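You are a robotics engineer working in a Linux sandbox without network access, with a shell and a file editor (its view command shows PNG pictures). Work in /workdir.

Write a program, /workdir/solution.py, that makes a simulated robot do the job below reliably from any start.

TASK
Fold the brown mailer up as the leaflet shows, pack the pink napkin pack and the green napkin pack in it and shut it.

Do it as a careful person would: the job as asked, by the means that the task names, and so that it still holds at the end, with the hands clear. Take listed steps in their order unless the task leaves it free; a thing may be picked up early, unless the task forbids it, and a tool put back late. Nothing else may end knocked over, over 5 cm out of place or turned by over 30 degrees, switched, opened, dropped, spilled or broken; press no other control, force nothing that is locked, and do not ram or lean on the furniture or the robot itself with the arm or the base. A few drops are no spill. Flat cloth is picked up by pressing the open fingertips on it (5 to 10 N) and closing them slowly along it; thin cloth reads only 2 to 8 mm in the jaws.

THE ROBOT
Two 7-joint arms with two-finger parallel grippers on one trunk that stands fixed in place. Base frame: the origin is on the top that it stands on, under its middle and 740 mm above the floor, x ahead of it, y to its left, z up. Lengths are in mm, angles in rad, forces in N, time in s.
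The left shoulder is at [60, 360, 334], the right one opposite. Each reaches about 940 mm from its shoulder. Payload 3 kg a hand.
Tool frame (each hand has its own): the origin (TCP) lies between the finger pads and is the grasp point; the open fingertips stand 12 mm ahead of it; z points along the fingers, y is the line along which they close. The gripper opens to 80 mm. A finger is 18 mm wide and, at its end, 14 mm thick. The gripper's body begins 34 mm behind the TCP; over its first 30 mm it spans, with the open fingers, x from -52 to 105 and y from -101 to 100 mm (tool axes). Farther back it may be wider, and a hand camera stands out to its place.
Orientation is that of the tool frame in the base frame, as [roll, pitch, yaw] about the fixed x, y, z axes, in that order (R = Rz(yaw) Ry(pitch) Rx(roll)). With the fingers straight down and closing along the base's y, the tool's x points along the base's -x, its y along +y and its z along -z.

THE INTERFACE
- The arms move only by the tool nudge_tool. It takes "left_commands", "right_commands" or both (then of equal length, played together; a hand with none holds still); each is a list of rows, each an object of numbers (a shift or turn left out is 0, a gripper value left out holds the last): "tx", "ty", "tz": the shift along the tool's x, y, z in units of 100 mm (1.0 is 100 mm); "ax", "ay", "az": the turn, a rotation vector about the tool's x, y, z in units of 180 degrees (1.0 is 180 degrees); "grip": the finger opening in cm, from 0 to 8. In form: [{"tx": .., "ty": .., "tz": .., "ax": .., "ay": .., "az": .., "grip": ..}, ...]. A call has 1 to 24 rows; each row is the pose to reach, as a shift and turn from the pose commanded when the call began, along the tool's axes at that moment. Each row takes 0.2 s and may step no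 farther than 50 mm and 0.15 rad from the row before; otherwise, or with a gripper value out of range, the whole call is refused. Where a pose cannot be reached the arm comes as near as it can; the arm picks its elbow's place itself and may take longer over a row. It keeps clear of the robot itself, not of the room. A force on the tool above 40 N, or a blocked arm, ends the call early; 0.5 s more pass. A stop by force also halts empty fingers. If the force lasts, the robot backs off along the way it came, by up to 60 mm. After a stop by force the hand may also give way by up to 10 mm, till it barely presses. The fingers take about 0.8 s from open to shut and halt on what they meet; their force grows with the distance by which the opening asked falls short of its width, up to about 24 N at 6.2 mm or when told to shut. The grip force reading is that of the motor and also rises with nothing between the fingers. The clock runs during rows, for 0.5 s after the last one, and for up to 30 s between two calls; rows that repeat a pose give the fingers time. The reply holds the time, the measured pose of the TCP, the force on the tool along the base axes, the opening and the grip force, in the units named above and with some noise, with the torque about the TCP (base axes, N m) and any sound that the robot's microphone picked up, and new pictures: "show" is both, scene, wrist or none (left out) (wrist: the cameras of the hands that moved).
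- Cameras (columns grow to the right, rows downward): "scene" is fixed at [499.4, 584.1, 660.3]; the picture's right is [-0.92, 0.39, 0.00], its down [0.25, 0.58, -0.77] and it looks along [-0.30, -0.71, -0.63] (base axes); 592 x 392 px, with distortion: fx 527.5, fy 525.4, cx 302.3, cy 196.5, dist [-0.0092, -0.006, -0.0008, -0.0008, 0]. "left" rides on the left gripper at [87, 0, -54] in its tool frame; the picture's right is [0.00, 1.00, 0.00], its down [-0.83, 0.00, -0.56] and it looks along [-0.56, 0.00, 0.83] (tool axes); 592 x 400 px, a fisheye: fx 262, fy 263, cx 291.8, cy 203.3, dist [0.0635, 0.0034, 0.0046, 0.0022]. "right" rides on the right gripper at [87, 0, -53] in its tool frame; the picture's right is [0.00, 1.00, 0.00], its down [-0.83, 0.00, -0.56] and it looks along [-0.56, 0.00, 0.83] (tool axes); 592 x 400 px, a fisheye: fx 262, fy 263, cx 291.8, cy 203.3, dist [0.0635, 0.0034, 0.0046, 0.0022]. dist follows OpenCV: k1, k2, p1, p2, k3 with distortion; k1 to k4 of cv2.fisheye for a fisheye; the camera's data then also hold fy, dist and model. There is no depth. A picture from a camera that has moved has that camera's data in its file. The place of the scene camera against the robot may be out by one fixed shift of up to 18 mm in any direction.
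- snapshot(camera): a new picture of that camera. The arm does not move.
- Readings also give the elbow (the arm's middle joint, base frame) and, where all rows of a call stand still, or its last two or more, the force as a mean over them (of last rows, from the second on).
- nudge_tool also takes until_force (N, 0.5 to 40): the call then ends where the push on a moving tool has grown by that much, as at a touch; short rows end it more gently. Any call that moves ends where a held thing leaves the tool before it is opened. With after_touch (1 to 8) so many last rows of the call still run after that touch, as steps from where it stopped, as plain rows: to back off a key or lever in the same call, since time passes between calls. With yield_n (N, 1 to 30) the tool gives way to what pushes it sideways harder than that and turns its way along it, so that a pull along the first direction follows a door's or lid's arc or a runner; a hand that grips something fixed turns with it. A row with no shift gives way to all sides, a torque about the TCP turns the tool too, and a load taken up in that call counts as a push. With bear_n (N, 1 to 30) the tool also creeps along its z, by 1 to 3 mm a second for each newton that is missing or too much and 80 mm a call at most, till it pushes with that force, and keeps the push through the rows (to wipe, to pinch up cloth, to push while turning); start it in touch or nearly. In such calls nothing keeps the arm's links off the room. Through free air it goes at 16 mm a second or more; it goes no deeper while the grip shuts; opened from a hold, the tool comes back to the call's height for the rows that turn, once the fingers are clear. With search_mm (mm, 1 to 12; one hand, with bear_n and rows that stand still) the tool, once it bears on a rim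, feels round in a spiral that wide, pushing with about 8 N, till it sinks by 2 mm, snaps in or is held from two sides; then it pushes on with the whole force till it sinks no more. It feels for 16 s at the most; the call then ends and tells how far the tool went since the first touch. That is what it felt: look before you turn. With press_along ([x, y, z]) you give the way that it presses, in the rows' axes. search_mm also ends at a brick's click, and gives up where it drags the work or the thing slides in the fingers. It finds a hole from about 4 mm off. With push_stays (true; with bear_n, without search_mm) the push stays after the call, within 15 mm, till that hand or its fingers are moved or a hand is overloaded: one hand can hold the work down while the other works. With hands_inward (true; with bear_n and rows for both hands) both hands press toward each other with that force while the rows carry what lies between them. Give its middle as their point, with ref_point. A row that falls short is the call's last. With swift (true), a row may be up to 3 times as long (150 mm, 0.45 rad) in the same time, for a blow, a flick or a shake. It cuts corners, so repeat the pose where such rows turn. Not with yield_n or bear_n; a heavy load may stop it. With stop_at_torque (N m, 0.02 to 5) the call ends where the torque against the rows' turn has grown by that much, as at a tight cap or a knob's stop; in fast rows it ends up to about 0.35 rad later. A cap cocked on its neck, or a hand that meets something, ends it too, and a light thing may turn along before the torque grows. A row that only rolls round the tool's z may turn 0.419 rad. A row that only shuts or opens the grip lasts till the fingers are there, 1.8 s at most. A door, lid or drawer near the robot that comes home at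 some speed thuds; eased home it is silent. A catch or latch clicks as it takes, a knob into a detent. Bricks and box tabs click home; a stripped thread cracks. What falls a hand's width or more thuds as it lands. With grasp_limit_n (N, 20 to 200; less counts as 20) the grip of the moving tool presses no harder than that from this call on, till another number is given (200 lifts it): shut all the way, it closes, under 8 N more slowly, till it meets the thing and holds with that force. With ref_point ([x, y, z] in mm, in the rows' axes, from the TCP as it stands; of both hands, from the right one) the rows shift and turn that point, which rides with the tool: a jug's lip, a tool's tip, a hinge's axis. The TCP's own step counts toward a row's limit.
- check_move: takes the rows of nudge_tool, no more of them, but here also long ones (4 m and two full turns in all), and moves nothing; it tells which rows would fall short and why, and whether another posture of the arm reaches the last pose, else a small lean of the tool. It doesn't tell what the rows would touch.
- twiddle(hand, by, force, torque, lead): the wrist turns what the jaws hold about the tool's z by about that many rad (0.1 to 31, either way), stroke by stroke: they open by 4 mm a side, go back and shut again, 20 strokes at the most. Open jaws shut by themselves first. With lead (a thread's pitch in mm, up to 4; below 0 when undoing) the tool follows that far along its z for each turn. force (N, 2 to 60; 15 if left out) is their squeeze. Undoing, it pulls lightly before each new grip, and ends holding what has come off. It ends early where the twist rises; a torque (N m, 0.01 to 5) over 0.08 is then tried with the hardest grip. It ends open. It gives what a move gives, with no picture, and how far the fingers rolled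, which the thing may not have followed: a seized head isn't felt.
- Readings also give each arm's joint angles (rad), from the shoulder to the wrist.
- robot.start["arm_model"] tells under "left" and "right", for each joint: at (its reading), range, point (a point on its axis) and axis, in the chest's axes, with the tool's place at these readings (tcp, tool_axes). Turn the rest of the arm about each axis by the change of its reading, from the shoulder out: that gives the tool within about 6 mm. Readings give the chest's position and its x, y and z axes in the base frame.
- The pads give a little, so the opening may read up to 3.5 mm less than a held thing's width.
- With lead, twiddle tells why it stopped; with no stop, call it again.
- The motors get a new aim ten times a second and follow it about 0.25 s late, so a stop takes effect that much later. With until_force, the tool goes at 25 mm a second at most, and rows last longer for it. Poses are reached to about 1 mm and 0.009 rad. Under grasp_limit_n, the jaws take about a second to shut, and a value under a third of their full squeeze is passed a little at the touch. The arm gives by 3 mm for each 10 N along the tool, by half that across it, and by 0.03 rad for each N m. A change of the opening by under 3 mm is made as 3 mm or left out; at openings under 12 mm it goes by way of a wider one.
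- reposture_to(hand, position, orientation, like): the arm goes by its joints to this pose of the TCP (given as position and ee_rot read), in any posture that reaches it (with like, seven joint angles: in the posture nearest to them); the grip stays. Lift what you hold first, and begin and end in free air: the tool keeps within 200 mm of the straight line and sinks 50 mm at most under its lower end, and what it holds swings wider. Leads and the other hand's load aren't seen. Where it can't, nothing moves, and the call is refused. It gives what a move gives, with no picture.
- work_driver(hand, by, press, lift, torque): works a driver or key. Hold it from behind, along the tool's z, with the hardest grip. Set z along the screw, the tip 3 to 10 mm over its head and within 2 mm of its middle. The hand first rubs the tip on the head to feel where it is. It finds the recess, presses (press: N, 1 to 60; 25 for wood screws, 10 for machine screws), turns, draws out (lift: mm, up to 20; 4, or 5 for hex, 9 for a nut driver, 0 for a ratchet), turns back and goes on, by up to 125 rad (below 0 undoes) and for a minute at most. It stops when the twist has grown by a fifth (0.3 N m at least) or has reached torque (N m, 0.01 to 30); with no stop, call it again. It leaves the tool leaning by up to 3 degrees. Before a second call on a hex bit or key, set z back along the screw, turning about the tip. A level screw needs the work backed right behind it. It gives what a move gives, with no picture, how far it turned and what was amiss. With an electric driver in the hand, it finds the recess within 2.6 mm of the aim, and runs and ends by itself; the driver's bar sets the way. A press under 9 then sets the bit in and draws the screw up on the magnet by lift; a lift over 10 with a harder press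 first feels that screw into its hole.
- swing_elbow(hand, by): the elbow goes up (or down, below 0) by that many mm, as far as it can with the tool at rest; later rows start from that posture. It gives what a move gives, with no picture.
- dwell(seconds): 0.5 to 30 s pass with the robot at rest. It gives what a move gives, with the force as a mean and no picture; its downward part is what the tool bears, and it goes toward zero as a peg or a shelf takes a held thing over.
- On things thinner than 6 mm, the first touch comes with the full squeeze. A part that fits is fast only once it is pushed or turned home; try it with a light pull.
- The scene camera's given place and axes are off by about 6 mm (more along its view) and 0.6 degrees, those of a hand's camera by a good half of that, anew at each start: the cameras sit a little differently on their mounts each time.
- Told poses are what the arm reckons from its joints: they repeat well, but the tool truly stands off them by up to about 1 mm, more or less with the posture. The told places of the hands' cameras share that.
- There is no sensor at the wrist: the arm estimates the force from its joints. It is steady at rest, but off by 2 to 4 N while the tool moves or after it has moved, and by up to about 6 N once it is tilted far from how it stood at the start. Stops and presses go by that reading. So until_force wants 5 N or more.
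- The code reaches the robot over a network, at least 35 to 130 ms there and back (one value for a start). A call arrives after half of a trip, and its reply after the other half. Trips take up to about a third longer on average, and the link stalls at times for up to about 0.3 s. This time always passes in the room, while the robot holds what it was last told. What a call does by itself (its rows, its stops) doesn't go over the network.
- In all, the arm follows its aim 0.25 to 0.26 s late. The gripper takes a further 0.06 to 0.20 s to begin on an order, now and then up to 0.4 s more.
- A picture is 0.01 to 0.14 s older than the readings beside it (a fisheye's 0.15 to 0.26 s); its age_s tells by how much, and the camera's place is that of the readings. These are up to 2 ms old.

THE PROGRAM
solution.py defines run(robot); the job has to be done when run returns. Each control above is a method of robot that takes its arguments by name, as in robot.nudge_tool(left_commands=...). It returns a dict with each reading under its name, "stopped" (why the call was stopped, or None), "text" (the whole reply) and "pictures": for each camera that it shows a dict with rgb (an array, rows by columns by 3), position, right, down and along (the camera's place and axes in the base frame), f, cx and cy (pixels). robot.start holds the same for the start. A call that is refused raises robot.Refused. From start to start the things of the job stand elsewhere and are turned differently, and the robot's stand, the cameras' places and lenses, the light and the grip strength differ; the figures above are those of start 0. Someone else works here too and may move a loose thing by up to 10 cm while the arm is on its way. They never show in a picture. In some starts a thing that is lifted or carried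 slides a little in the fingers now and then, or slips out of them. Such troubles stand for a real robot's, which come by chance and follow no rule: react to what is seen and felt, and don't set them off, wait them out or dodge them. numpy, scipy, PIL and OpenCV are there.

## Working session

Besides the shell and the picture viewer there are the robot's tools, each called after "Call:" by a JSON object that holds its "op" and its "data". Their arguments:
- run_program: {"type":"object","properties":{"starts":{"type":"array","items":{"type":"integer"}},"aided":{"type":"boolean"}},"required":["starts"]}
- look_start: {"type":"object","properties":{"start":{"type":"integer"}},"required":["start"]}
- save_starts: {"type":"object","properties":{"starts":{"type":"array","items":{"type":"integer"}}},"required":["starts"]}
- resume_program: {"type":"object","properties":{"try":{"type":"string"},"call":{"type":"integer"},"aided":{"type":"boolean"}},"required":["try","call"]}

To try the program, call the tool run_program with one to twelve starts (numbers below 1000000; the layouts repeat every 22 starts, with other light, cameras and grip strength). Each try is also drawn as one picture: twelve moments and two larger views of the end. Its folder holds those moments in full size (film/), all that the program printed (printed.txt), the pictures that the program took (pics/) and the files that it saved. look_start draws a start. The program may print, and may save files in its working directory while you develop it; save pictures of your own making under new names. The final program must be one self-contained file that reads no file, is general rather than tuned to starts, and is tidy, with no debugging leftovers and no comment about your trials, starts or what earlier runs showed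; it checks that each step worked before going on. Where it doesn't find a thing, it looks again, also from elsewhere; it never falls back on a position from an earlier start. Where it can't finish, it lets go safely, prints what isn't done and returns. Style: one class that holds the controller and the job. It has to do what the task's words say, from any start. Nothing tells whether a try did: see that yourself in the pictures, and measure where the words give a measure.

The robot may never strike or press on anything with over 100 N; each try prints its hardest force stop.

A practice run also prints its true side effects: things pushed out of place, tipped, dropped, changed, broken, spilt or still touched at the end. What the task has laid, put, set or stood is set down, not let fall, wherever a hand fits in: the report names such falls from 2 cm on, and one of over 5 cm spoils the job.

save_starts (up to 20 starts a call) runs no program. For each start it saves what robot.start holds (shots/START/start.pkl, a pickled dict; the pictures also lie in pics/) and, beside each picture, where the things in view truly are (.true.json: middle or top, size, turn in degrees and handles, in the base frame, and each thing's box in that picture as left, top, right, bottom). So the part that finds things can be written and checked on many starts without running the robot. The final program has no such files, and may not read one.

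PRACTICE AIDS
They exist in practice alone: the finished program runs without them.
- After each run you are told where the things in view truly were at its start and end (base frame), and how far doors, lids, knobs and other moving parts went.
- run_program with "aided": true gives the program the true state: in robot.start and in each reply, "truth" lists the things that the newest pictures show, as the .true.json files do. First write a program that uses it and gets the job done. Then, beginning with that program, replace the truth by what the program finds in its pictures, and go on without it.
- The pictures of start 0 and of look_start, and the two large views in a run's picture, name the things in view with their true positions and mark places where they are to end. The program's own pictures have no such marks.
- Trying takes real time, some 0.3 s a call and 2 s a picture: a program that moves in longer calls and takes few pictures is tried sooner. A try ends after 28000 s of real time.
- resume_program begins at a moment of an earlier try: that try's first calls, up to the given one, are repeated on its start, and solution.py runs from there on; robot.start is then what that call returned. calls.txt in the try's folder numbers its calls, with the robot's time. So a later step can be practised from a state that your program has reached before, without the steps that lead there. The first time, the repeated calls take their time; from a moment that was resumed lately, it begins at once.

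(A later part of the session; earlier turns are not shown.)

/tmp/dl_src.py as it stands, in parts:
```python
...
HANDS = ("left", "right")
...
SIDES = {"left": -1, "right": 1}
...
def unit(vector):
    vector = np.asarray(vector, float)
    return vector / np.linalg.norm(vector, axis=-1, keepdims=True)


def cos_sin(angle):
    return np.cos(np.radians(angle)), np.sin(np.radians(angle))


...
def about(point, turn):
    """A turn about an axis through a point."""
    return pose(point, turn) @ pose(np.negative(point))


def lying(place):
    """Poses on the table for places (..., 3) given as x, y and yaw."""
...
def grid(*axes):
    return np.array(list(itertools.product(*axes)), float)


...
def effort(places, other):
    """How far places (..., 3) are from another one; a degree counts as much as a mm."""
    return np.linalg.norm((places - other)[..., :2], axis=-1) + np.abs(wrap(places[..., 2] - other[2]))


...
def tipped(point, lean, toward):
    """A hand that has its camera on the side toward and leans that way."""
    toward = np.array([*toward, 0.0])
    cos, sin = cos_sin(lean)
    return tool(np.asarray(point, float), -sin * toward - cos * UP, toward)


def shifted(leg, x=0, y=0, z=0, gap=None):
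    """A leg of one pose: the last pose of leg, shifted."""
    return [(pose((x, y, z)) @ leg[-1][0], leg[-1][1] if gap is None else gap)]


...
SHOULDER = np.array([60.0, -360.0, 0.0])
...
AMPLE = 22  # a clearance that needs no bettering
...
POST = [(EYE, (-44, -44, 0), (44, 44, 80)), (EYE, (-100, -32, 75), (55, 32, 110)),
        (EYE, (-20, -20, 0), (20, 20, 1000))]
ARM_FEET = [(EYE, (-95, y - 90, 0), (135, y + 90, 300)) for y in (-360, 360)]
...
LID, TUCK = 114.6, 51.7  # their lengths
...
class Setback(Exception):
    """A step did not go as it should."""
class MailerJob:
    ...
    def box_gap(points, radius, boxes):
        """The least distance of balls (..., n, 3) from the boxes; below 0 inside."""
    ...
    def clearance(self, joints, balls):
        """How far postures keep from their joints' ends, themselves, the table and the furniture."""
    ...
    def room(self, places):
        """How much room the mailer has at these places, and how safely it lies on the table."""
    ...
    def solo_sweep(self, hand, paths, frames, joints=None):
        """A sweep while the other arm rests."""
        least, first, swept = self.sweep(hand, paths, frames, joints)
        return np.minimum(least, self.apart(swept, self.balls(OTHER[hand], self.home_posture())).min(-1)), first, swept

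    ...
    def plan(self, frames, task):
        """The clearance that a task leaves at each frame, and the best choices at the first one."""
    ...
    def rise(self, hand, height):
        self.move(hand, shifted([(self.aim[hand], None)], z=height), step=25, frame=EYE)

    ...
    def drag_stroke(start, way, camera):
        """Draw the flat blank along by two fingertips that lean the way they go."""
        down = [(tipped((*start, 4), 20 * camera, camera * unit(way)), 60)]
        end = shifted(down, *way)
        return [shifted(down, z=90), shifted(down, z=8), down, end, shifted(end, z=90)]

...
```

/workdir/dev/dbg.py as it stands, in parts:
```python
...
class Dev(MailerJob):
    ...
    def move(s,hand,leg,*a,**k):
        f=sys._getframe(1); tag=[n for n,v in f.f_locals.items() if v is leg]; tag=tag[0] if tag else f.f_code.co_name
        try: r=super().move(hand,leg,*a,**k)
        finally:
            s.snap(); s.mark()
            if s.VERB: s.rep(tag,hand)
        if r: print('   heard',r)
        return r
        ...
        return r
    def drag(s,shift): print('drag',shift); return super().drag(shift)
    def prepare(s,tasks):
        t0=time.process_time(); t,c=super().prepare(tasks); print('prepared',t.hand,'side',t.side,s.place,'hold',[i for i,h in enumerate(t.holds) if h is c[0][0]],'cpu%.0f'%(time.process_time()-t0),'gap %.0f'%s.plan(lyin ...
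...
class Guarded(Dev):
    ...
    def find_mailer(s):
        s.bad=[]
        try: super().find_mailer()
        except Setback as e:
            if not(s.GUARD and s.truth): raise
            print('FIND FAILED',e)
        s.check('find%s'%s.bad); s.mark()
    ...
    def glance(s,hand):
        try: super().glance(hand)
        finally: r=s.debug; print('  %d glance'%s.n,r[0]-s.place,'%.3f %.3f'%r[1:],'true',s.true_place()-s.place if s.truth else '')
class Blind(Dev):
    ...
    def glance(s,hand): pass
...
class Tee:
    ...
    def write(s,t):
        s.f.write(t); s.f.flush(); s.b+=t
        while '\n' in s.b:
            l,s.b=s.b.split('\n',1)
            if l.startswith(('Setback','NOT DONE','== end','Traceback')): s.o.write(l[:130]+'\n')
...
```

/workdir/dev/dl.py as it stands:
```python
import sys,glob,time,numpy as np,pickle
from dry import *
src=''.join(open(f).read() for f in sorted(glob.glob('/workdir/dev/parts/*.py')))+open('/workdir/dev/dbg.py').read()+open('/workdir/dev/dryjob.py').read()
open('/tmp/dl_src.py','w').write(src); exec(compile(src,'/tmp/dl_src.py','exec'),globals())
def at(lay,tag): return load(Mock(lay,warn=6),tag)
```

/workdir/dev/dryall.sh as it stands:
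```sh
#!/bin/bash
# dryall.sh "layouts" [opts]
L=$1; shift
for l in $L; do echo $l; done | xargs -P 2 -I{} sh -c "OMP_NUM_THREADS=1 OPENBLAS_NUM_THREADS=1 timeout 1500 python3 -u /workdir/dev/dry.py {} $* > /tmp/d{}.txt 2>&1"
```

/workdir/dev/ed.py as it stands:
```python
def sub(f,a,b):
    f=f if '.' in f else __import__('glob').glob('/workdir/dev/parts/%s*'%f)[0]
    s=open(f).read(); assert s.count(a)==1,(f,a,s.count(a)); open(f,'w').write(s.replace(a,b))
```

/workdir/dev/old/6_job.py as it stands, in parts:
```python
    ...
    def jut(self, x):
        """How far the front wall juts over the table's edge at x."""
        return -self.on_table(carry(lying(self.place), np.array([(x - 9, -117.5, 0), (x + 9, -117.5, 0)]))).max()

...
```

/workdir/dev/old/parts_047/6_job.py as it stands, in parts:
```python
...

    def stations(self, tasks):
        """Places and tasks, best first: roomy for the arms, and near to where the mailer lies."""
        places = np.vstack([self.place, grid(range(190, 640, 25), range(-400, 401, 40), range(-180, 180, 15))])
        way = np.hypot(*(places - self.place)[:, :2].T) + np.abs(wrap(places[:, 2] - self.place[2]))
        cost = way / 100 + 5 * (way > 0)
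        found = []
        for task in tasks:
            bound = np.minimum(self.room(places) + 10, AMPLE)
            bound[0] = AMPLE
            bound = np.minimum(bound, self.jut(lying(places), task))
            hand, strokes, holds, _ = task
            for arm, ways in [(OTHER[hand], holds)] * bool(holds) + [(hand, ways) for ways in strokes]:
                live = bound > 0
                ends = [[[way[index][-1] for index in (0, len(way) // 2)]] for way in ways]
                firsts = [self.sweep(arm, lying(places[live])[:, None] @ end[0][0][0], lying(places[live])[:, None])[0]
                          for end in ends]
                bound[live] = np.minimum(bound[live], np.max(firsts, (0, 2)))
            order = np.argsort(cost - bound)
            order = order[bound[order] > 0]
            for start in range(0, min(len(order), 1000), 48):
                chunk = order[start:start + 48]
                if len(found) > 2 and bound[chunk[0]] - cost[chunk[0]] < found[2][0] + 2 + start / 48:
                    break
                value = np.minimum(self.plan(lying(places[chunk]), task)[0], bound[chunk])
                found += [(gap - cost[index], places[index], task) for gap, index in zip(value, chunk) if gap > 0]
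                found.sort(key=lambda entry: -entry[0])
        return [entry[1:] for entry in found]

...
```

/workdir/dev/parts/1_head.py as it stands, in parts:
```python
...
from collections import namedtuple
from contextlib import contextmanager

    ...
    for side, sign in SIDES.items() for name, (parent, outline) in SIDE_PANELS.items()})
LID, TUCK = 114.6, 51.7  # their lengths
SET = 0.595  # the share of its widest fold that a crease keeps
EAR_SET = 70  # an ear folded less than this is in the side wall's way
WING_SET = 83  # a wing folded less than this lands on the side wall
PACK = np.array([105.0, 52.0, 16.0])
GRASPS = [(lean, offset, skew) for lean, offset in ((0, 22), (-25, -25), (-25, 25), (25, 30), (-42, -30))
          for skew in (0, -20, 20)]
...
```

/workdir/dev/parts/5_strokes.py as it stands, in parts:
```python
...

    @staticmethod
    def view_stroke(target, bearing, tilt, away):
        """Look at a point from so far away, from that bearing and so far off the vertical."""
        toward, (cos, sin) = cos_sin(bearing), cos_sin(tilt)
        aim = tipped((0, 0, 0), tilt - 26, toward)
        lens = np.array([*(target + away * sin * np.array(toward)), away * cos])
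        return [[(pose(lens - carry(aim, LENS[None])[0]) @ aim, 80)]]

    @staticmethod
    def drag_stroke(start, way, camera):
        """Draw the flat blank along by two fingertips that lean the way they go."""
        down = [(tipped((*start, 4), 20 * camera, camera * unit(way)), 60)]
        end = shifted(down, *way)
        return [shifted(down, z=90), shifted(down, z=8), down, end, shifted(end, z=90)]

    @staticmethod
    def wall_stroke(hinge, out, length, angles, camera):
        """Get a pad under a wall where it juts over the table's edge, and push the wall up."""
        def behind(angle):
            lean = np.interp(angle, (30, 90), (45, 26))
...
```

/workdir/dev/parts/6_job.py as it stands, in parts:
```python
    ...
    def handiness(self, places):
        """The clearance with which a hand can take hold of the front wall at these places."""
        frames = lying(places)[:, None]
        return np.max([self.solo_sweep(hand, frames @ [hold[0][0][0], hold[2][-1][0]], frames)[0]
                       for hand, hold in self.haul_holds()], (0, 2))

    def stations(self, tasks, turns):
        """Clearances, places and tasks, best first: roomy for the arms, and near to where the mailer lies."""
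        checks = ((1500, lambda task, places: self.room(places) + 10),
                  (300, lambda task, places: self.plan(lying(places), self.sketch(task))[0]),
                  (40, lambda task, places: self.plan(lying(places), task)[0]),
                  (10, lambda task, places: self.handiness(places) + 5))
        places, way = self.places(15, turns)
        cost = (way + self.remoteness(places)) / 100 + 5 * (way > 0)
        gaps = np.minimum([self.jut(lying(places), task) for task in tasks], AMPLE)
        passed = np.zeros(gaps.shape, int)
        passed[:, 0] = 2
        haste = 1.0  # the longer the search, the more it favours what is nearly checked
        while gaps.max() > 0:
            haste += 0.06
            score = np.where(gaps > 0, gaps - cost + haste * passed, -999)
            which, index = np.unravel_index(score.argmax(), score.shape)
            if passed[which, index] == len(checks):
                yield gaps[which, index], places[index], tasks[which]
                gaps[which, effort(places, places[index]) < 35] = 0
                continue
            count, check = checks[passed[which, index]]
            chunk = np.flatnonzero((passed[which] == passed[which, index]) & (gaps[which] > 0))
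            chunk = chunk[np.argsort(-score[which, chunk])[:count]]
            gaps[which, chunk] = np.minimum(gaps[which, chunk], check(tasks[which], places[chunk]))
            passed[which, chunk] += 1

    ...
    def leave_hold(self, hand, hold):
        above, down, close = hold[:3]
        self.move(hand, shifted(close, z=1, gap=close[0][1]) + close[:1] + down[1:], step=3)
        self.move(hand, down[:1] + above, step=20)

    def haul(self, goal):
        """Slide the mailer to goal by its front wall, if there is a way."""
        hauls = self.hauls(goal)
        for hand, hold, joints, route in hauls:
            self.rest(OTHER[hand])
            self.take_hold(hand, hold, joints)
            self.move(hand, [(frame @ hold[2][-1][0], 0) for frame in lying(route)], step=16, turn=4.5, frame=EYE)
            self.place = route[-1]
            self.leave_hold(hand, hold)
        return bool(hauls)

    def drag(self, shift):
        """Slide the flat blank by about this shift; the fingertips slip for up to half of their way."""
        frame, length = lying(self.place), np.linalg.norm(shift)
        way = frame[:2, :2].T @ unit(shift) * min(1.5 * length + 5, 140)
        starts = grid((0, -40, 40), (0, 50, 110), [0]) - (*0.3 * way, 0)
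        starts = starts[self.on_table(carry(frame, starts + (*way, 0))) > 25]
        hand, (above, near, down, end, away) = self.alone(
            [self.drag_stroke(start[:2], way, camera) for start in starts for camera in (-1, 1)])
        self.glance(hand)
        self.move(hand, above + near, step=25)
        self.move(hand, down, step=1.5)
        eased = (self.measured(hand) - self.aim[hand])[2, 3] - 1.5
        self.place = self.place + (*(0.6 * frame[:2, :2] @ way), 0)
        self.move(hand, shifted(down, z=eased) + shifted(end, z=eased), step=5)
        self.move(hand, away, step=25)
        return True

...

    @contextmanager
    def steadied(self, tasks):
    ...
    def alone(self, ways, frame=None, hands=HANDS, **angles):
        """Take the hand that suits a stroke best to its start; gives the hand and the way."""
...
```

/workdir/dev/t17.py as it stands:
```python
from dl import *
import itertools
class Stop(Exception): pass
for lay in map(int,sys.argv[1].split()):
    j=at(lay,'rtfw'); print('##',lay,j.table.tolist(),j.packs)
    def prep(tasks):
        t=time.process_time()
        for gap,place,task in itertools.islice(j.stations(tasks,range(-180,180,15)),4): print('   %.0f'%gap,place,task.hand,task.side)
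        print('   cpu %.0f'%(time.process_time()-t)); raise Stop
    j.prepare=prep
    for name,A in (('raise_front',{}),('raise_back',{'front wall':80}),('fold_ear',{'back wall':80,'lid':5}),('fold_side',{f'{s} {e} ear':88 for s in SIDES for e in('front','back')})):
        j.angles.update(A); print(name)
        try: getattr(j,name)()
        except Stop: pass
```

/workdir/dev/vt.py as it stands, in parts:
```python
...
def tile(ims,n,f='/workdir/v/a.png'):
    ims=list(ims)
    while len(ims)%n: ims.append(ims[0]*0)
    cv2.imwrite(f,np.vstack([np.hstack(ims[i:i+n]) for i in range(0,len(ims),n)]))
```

```bash
cd /workdir/dev; cp -r parts old/parts_055; python3 - <<'E'
from ed import sub
import re
s=open('parts/5_strokes.py').read()
a=s.index('    @staticmethod\n    def drag_stroke'); b=s.index('    @staticmethod\n    def wall_stroke')
s=s[:a]+'''    @staticmethod
    def push_ways(edge, side, length):
        """Where a push square on an edge takes the flat blank, which turns about a point; and the ways to push."""
        point, toward, gap = np.multiply(edge[:2], (side, 1)), np.multiply(cos_sin(edge[2]), (side, 1)), edge[3]
        across = np.array([-toward[1], toward[0]])
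        lever = (BALANCE - point) @ across
        pivot = BALANCE + across * GYRATION ** 2 / lever
        turn = np.degrees(length / np.linalg.norm(pivot - point)) * np.sign(lever)
        frames = [about((*pivot, 0), (0, 0, angle)) for angle in np.linspace(0, turn, 5)]
        ways = []
        for lean, camera in ((15, 1), (15, -1), (35, -1)):
            cos, sin = cos_sin(lean)
            touch = tipped((*(point - 9 * cos * toward), 1 + 9 * sin), lean * camera, camera * toward)
            start = shifted([(touch, gap)], *(-15 * toward))
            push = [(frame @ touch, gap) for frame in frames]
            ways.append([shifted(start, z=90), shifted(start, z=10), start, push, shifted(push, z=90)])
        return np.append(frames[-1][:2, 3], turn), ways

'''+s[b:]
open('parts/5_strokes.py','w').write(s)
sub('1','''LID, TUCK = 114.6, 51.7  # their lengths
''','''LID, TUCK = 114.6, 51.7  # their lengths
BALANCE, GYRATION = np.array([0.0, 58.0]), 150  # the middle of the flat blank's friction, and its spread
EDGES = (  # of the blank's right half, to push on: x, y, the bearing of the push, the finger opening
    (222.5, 0, 180, 50), (192, 53.8, -92.6, 12), (192, -53.8, 92.6, 12), (148, 83, 180, 0), (148, -83, 180, 0),
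    (45, -116.7, 90, 50), (20, 283.3, -90, 40), (114, 213.6, -110.4, 0), (134.5, 187, 180, 0))
''')
s=open('parts/6_job.py').read()
a=s.index('    def drag(self'); b=s.index('    @contextmanager')
s=s[:a]+'''    def push_plan(self, goal, task, wanted):
        """The fewest pushes that bring the flat blank near goal, to where the task has the wanted clearance."""
        changes, pushes = zip(*itertools.starmap(self.push_ways, itertools.product(EDGES, (1, -1), (25, 55, 95, 140, 190))))
        changes = np.array(changes)
        paths = np.array([[[way[2][0][0], way[3][2][0], way[4][0][0]] for way in ways] for ways in pushes])
        beam, plans = self.place[None], [[]]
        for _ in range(20):
            before, push = grid(range(len(beam)), range(len(pushes))).astype(int).T
            frames = lying(beam[before])
            places = np.column_stack([(frames @ lying(changes[push]))[:, :2, 3], beam[before, 2] + changes[push, 2]])
            tools = frames[:, None, None] @ paths[push]
            kept = np.flatnonzero(self.box_gap(tools[:, 0, :, :3, 3] * (1, 1, 0), 40, POST + ARM_FEET) > 0)
            kept = kept[np.unique(np.round(places[kept] / (15, 15, 6)), axis=0, return_index=True)[1]]
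            kept = kept[np.argsort(effort(places[kept], goal))[:400]]
            kept = kept[np.minimum(self.room(places[kept]), self.room((places + beam[before])[kept] / 2)) > 8][:100]
            if not len(kept):
                break
            gaps = [self.solo_sweep(hand, np.concatenate(tools[kept]), np.repeat(frames[kept, None], 3, 0))[0] for hand in HANDS]
            kept = kept[np.reshape(gaps, (2, len(kept), -1)).max((0, 2)) > AMPLE * 0.8][:25]
            beam, plans = places[kept], [plans[before[index]] + [pushes[push[index]]] for index in kept]
            near = np.flatnonzero((effort(beam, goal) < 70) & (self.jut(lying(beam), task) > wanted))
            if len(near):
                gaps = np.minimum(self.plan(lying(beam[near]), task)[0], self.handiness(beam[near]) + 5)
                if gaps.max() > wanted:
                    return plans[near[gaps.argmax()]]
        return []

    def shove(self, goal, task, wanted):
        """Push the flat blank on towards goal with the fingertips, if there is a way."""
        pushes = self.push_plan(goal, task, wanted)
        for ways in pushes[:3]:
            hand, (above, near, down, push, away) = self.alone(ways)
            self.glance(hand)
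            self.move(hand, above + near, step=25)
            self.move(hand, down, step=3)
            frame, change = lying(self.place), push[-1][0] @ np.linalg.inv(push[0][0])
            self.move(hand, push, step=12)
            self.move(hand, away, step=20)
            self.place = np.append((frame @ change)[:2, 3], self.place[2] + np.degrees(np.arcsin(change[1, 0])))
            self.find_mailer()
        return bool(pushes)

    def prepare(self, tasks):
        """Bring the mailer to where one of the tasks can be done; gives that task and the choices for it."""
        flat, wanted = self.angles["front wall"] < 68, AMPLE / 2
        for _ in range(12 if flat else 4):
            gap, choices, task = max(((*self.plan(lying(self.place)[None], task), task) for task in tasks),
                                     key=lambda plan: plan[0][0])
            if gap[0] > wanted:
                return task, choices
            for gap, place, task in itertools.islice(self.stations(tasks), 6):
                wanted = min(AMPLE / 2, gap / 3)
                if np.array_equal(place, self.place):
                    return task, self.plan(lying(place)[None], task)[1]
                if self.shove(place, task, 0.75 * gap) if flat else self.haul(place):
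                    break
            else:
                break
        raise Setback("there is no place where the arms can do the next step")

'''+s[b:]
open('parts/6_job.py','w').write(s)
sub('6','def stations(self, tasks, turns):','def stations(self, tasks):')
sub('6','places, way = self.places(15, turns)','places, way = self.places(15, range(-180, 180, 15))')
sub('6','''            self.leave_hold(hand, hold)
        return bool(hauls)''','''            self.leave_hold(hand, hold)
            self.find_mailer()
        return bool(hauls)''')
s=open('dbg.py').read()
s=s.replace("    def drag(s,shift): print('drag',shift); return super().drag(shift)\n","""    def push_plan(s,goal,task,wanted):
        t0=time.process_time(); r=super().push_plan(goal,task,wanted); print('drag',s.place,'to',goal,'%.0f'%wanted,[tuple(w[0][3][0][0][:2,3].round().astype(int).tolist()) for w in r],'cpu%.0f'%(time.process_time()-t0)); return r
""")
open('dbg.py','w').write(s)
E
sed -i 's/j.stations(tasks,range(-180,180,15))/j.stations(tasks)/' t17.py
timeout 570 ./dryall.sh "15 0 3 5 8 14" "to=back"; for l in 15 0 3 5 8 14; do echo "#$l"; sed -n '/== raising the front/,$p' /tmp/d$l.txt | cut -c1-220 | tail -12; done
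```

```text
#15
== raising the front wall: call 35 t63 cpu3
drag [204. -94.  91.] to [305. -20. 106.] 16 [(192, 59), (-154, -83), (-192, 59)] cpu3
prepared right side left [319.6  -3.8 114.9] hold [0] cpu6 gap 32
== raising the back wall: call 80 t160 cpu10
NOT DONE (stop)
== end: call 80 t160 cpu10
real 9
#0
== raising the front wall: call 33 t64 cpu3
drag [ 261. -123.  129.] to [305. -20. 129.] 16 [(-192, 59), (-116, 219), (154, -83)] cpu3
prepared right side left [329.  -29.8 140.9] hold [0] cpu7 gap 31
== raising the back wall: call 79 t163 cpu9
NOT DONE (stop)
== end: call 79 t163 cpu9
real 9
#3
drag [169.  174.3  96. ] to [245. -40.  81.] 16 [] cpu18
Setback (raising the front wall): there is no place where the arms can do the next step.
drag [170.  174.1  96. ] to [230. -20.  96.] 16 [] cpu18
drag [170.  174.1  96. ] to [245.   0.  81.] 16 [] cpu19
drag [170.  174.1  96. ] to [275.   0.  96.] 16 [] cpu21
drag [170.  174.1  96. ] to [260.   0. 126.] 16 [] cpu21
drag [170.  174.1  96. ] to [260. -20. 111.] 16 [] cpu22
drag [170.  174.1  96. ] to [245. -40.  81.] 16 [] cpu22
Setback (raising the front wall): there is no place where the arms can do the next step.
NOT DONE raising the front wall did not work
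== end: call 47 t82 cpu483
real 483
#5
== raising the front wall: call 48 t87 cpu5
drag [220.  10. 105.] to [305.   0. 120.] 16 [(-192, 59), (154, -83)] cpu2
prepared right side left [319.4  12.2 116.3] hold [0] cpu5 gap 32
== raising the back wall: call 92 t177 cpu10
NOT DONE (stop)
== end: call 92 t177 cpu10
real 10
#8
  File "/tmp/dry_src8.py", line 1347, in prepare
    if self.shove(place, task, 0.75 * gap) if flat else self.haul(place):
       ~~~~~~~~~~^^^^^^^^^^^^^^^^^^^^^^^^^
  File "/tmp/dry_src8.py", line 1322, in shove
    pushes = self.push_plan(goal, task, wanted)
  File "/tmp/dry_src8.py", line 1739, in push_plan
    t0=time.process_time(); r=super().push_plan(goal,task,wanted); print('drag',s.place,'to',goal,'%.0f'%wanted,[tuple(w[0][3][0][0][:2,3].round().astype(int).tolist()) for w in r],'cpu%.0f'%(time.process_time()-t0)); re
                              ~~~~~~~~~~~~~~~~~^^^^^^^^^^^^^^^^^^
  File "/tmp/dry_src8.py", line 1300, in push_plan
    before, push = grid(range(len(beam)), range(len(pushes))).astype(int).T
    ^^^^^^^^^^^^
ValueError: not enough values to unpack (expected 2, got 0)
#14
  File "/tmp/dry_src14.py", line 1347, in prepare
    if self.shove(place, task, 0.75 * gap) if flat else self.haul(place):
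       ~~~~~~~~~~^^^^^^^^^^^^^^^^^^^^^^^^^
  File "/tmp/dry_src14.py", line 1322, in shove
    pushes = self.push_plan(goal, task, wanted)
  File "/tmp/dry_src14.py", line 1739, in push_plan
    t0=time.process_time(); r=super().push_plan(goal,task,wanted); print('drag',s.place,'to',goal,'%.0f'%wanted,[tuple(w[0][3][0][0][:2,3].round().astype(int).tolist()) for w in r],'cpu%.0f'%(time.process_time()-t0)); re
                              ~~~~~~~~~~~~~~~~~^^^^^^^^^^^^^^^^^^
  File "/tmp/dry_src14.py", line 1300, in push_plan
    before, push = grid(range(len(beam)), range(len(pushes))).astype(int).T
    ^^^^^^^^^^^^
ValueError: not enough values to unpack (expected 2, got 0)
```

```bash
cd /workdir/dev; pkill -f dry.py; cat > t18.py <<'E'
from dl import *
names='end rear front bear fear fw tuck wr wo'.split()
for lay in map(int,sys.argv[1].split()):
    j=at(lay,'rtfw'); o=[]
    for (n,e),side in itertools.product(zip(names,EDGES),(1,-1)):
        ch,ways=j.push_ways(e,side,55); F=lying(j.place)
        P=F@np.array([[w[2][0][0],w[3][2][0],w[4][0][0]] for w in ways])
        g=np.array([j.solo_sweep(h,P,np.tile(F,(len(P),1,1,1)))[0] for h in HANDS]); p=F@lying(ch)
        if g.max()>0: o.append('%s%s %.0f/%.0f (%.0f,%.0f,%.0f)'%(n,'+' if side>0 else '-',g.max(),j.room(np.array([[*p[:2,3],j.place[2]+ch[2]]]))[0],*(p[:2,3]-j.place[:2]),ch[2]))
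    print(lay,j.place,'room %.0f'%j.room(j.place[None])[0],*o,sep='  ')
E
python3 t18.py "3 8 12 16 14 10 9 19 20"
```

```text
3  [165. 172.  96.]  room 14  end- 32/10 (-8,49,6)  rear- 10/32 (18,15,10)  front- 57/-6 (-20,-9,-10)  fear+ 2/16 (1,-36,-9)  fear- 91/6 (-7,35,9)  fw+ 20/-38 (-48,-2,6)  fw- 91/-32 (-48,-8,-6)
8  [116. 182.  69.]  room -10  fear+ 14/-10 (-15,-32,-9)  fear- 3/-14 (10,34,9)  fw- 27/-40 (-46,14,-6)
12  [151. 169.  92.]  room 4  end- 6/2 (-4,49,6)  front- 30/-24 (-20,-8,-10)  fear- 78/-4 (-4,35,9)  fw+ 17/-44 (-48,2,6)  fw- 78/-48 (-48,-5,-6)
16  [119. 187.  67.]  room -2  fear+ 20/-8 (-17,-32,-9)  fear- 6/-6 (11,34,9)  fw- 27/-28 (-46,16,-6)
14  [ 145. -165.  109.]  room -8  fear+ 27/2 (9,-35,-9)  fear- 41/-10 (-14,33,9)  fw+ 52/-14 (-47,-13,6)  fw- 14/-40 (-45,-19,-6)
10  [ 187. -137.   89.]  room 40  end+ 42/33 (-4,-49,-6)  rear+ 23/54 (19,-13,-10)  front+ 67/14 (-21,7,10)  fear+ 91/30 (-4,-36,-9)  fear- 50/32 (-2,36,9)  fw+ 91/-14 (-48,4,6)  fw- 45/-14 (-48,-2,-6)
9  [161.  62.  91.]  room 14  end- 67/6 (-4,49,6)  rear- 41/28 (19,13,10)  front- 43/-14 (-21,-7,-10)  bear+ 14/14 (2,-49,3)  fear+ 73/6 (-2,-36,-9)  fear- 91/4 (-4,36,9)  fw+ 86/-40 (-48,2,6)  fw- 91/-40 (-48,-4,-6)
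19  [ 14. 196. -96.]  room 26  tuck+ 4/44 (-52,9,-3)  wr+ 34/57 (-39,29,-6)  wo+ 28/42 (0,19,9)
20  [  57. -189.  -93.]  room 38  wr- 40/77 (-43,-22,6)  wo+ 1/36 (-1,19,9)  wo- 17/36 (-3,-19,-9)
```

```bash
cd /workdir/dev; cp -r parts old/parts_push; cp dbg.py old/dbg_push.py; cp old/parts_055/* parts/; python3 - <<'E'
from ed import sub
sub('6','''        hand, (above, near, down, end, away) = self.alone(
            [self.drag_stroke(start[:2], way, camera) for start in starts for camera in (-1, 1)])
''','''        hands = [hand for hand in HANDS if unit(self.place[:2] - SHOULDER[:2] * (1, SIDES[hand])) @ unit(shift) < 0.6]
        hand, (above, near, down, end, away) = self.alone(
            [self.drag_stroke(start[:2], way, camera) for start in starts for camera in (-1, 1)], hands=hands or HANDS)
''')
sub('6','''        self.move(hand, shifted(down, z=eased) + shifted(end, z=eased), step=5)
        self.move(hand, away, step=25)
        return True''','''        with suppress(Setback):
            self.move(hand, shifted(down, z=eased) + shifted(end, z=eased), step=8)
        self.rise(hand, 90)
        return True''')
sub('6','''the fingertips slip for up to half of their way."""''','''the fingertips slip for up to half of their way.

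        They judder, and may be stopped, where an arm stretches out on its way, so the other arm is preferred.
        """''')
sub('1','from contextlib import contextmanager','from contextlib import contextmanager, suppress')
sub('5','''        return [shifted(down, z=90), shifted(down, z=8), down, end, shifted(end, z=90)]''','''        return [shifted(down, z=90), shifted(down, z=8), down, end, shifted(end, z=90)]''')
s=open('dbg.py').read()
a=s.index('    def push_plan'); b=s.index('    def prepare')
s=s[:a]+"    def drag(s,shift): print('drag',shift); return super().drag(shift)\n"+s[b:]
open('dbg.py','w').write(s)
E
sed -i 's/j.stations(tasks)/j.stations(tasks,range(-180,180,15))/' t17.py
cd ../runs; sed -n '/== folding the ears/,$p' 048_start61/log.txt | grep -vE "glance" | cut -c1-140 | tail -42 | head -30; grep -n "no free way" -B12 048_start45/log.txt | tail -32 | cut -c1-150
```

```text
304 haul M+17-11-0  |l F0,1,0 w2.7
305 leave_hold M+0+0-0 fw=78 |l F0,1,-1 w71.8
306 leave_hold M+0+0-0  |l F1,1,0 w71.8
309 find[0.0] [ 350.2   -0.8 -161.3] err [-0.1 -0.8 -0.7]  
prepared left side right [ 350.2   -0.8 -161.3] hold [0] cpu3 gap 24
321 take_hold M-0-1-1  |r F2,1,0 w71.9
322 close M-3+0+0 fw=90 |r F2,1,2 w2.9
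323 grip M-3+0+0  |r F1,1,-0 w2.9
324 steadied M-3+0+0  |r F2,3,11 w2.9 e5
Setback (folding the ears): the left arm finds no free way.
325 let_go M-4+1-1 fw=78 |r F4,-0,-2 w26.8
326 rise M-4+1-1  |r F4,1,-0 w26.8
329 find[0.005] [ 355.3   -2.4 -161.2] err [ 0.5 -2.7 -0.8]  
prepared left side right [ 355.3   -2.4 -161.2] hold [0] cpu0 gap 24
333 take_hold M+0-3-1  |r F1,1,-0 w71.9
334 close M-2+0+0 fw=90 bw=77 |r F3,-0,2 w2.9
335 grip M-2+0+0  |r F2,-0,-0 w2.9
336 steadied M-3-0+0  |r F5,2,10 w2.9 e4
Setback (folding the ears): the left arm finds no free way.
337 let_go M-4-0-1 fw=78 |r F3,1,-2 w26.8
338 rise M-4-0-1  |r F2,1,-3 w26.8
342 find[0.0] [ 359.7   -3.3 -161.2] err [-0.1 -2.4 -0.8]  
prepared left side right [ 359.7   -3.3 -161.2] hold [0] cpu0 gap 20
346 take_hold M-0-2-1  |r F2,-1,-0 w72.0
347 close M-2+0+0 fw=90 |r F2,-0,2 w2.9
348 grip M-1+0+0  |r F4,-0,3 w2.9
349 steadied M-3-1+0  |r F6,1,11 w2.9 e4
Setback (folding the ears): the left arm finds no free way.
350 let_go M-3+1-1 fw=78 |r F3,0,-1 w26.8
351 rise M-3+1-1  |r F3,2,-0 w26.8
264-557 lift M+3-0-0 lfe=89 lbe=89 low=86 lwt=5 liw=4 |l F-1,0,1 w0.0
265-558 fold M+3-0-0 low=81 lwt=86 liw=10 |l F2,0,1 w69.9
266-559 down M+3-0-0 low=89 lwt=98 liw=54 |l F3,1,4 w50.2
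267-561 squeeze M+1+0-0 lwt=72 liw=101 |l F4,-1,3 w13.8
268-562 lock M+2-0-0 lwt=94 liw=86 |l F0,2,2 w12.2
269-Setback (rolling the side walls): the left hand was stopped in row 19 (left hand): the force on the tool passed its limit at 40 N (the readings ar
270-563 let_go M+2-0-0  |l F1,2,1 w36.2
271-564 rise M+2-0-0  |l F3,1,1 w36.2
272-565 let_go M+2-0-0  |r F2,0,-2 w26.7 e4
273-   TEXT 566 right hand out of reach, approached as far as the arm can: row 1 (row 1: the arm would meet the robot's body; short by 8.0 mm and 0.0 
274-566 rise M+2-0-0  |r F1,-1,-2 w26.7
275-While letting go: the right hand fell short of its aim.
276:NOT DONE the right arm finds no free way
```

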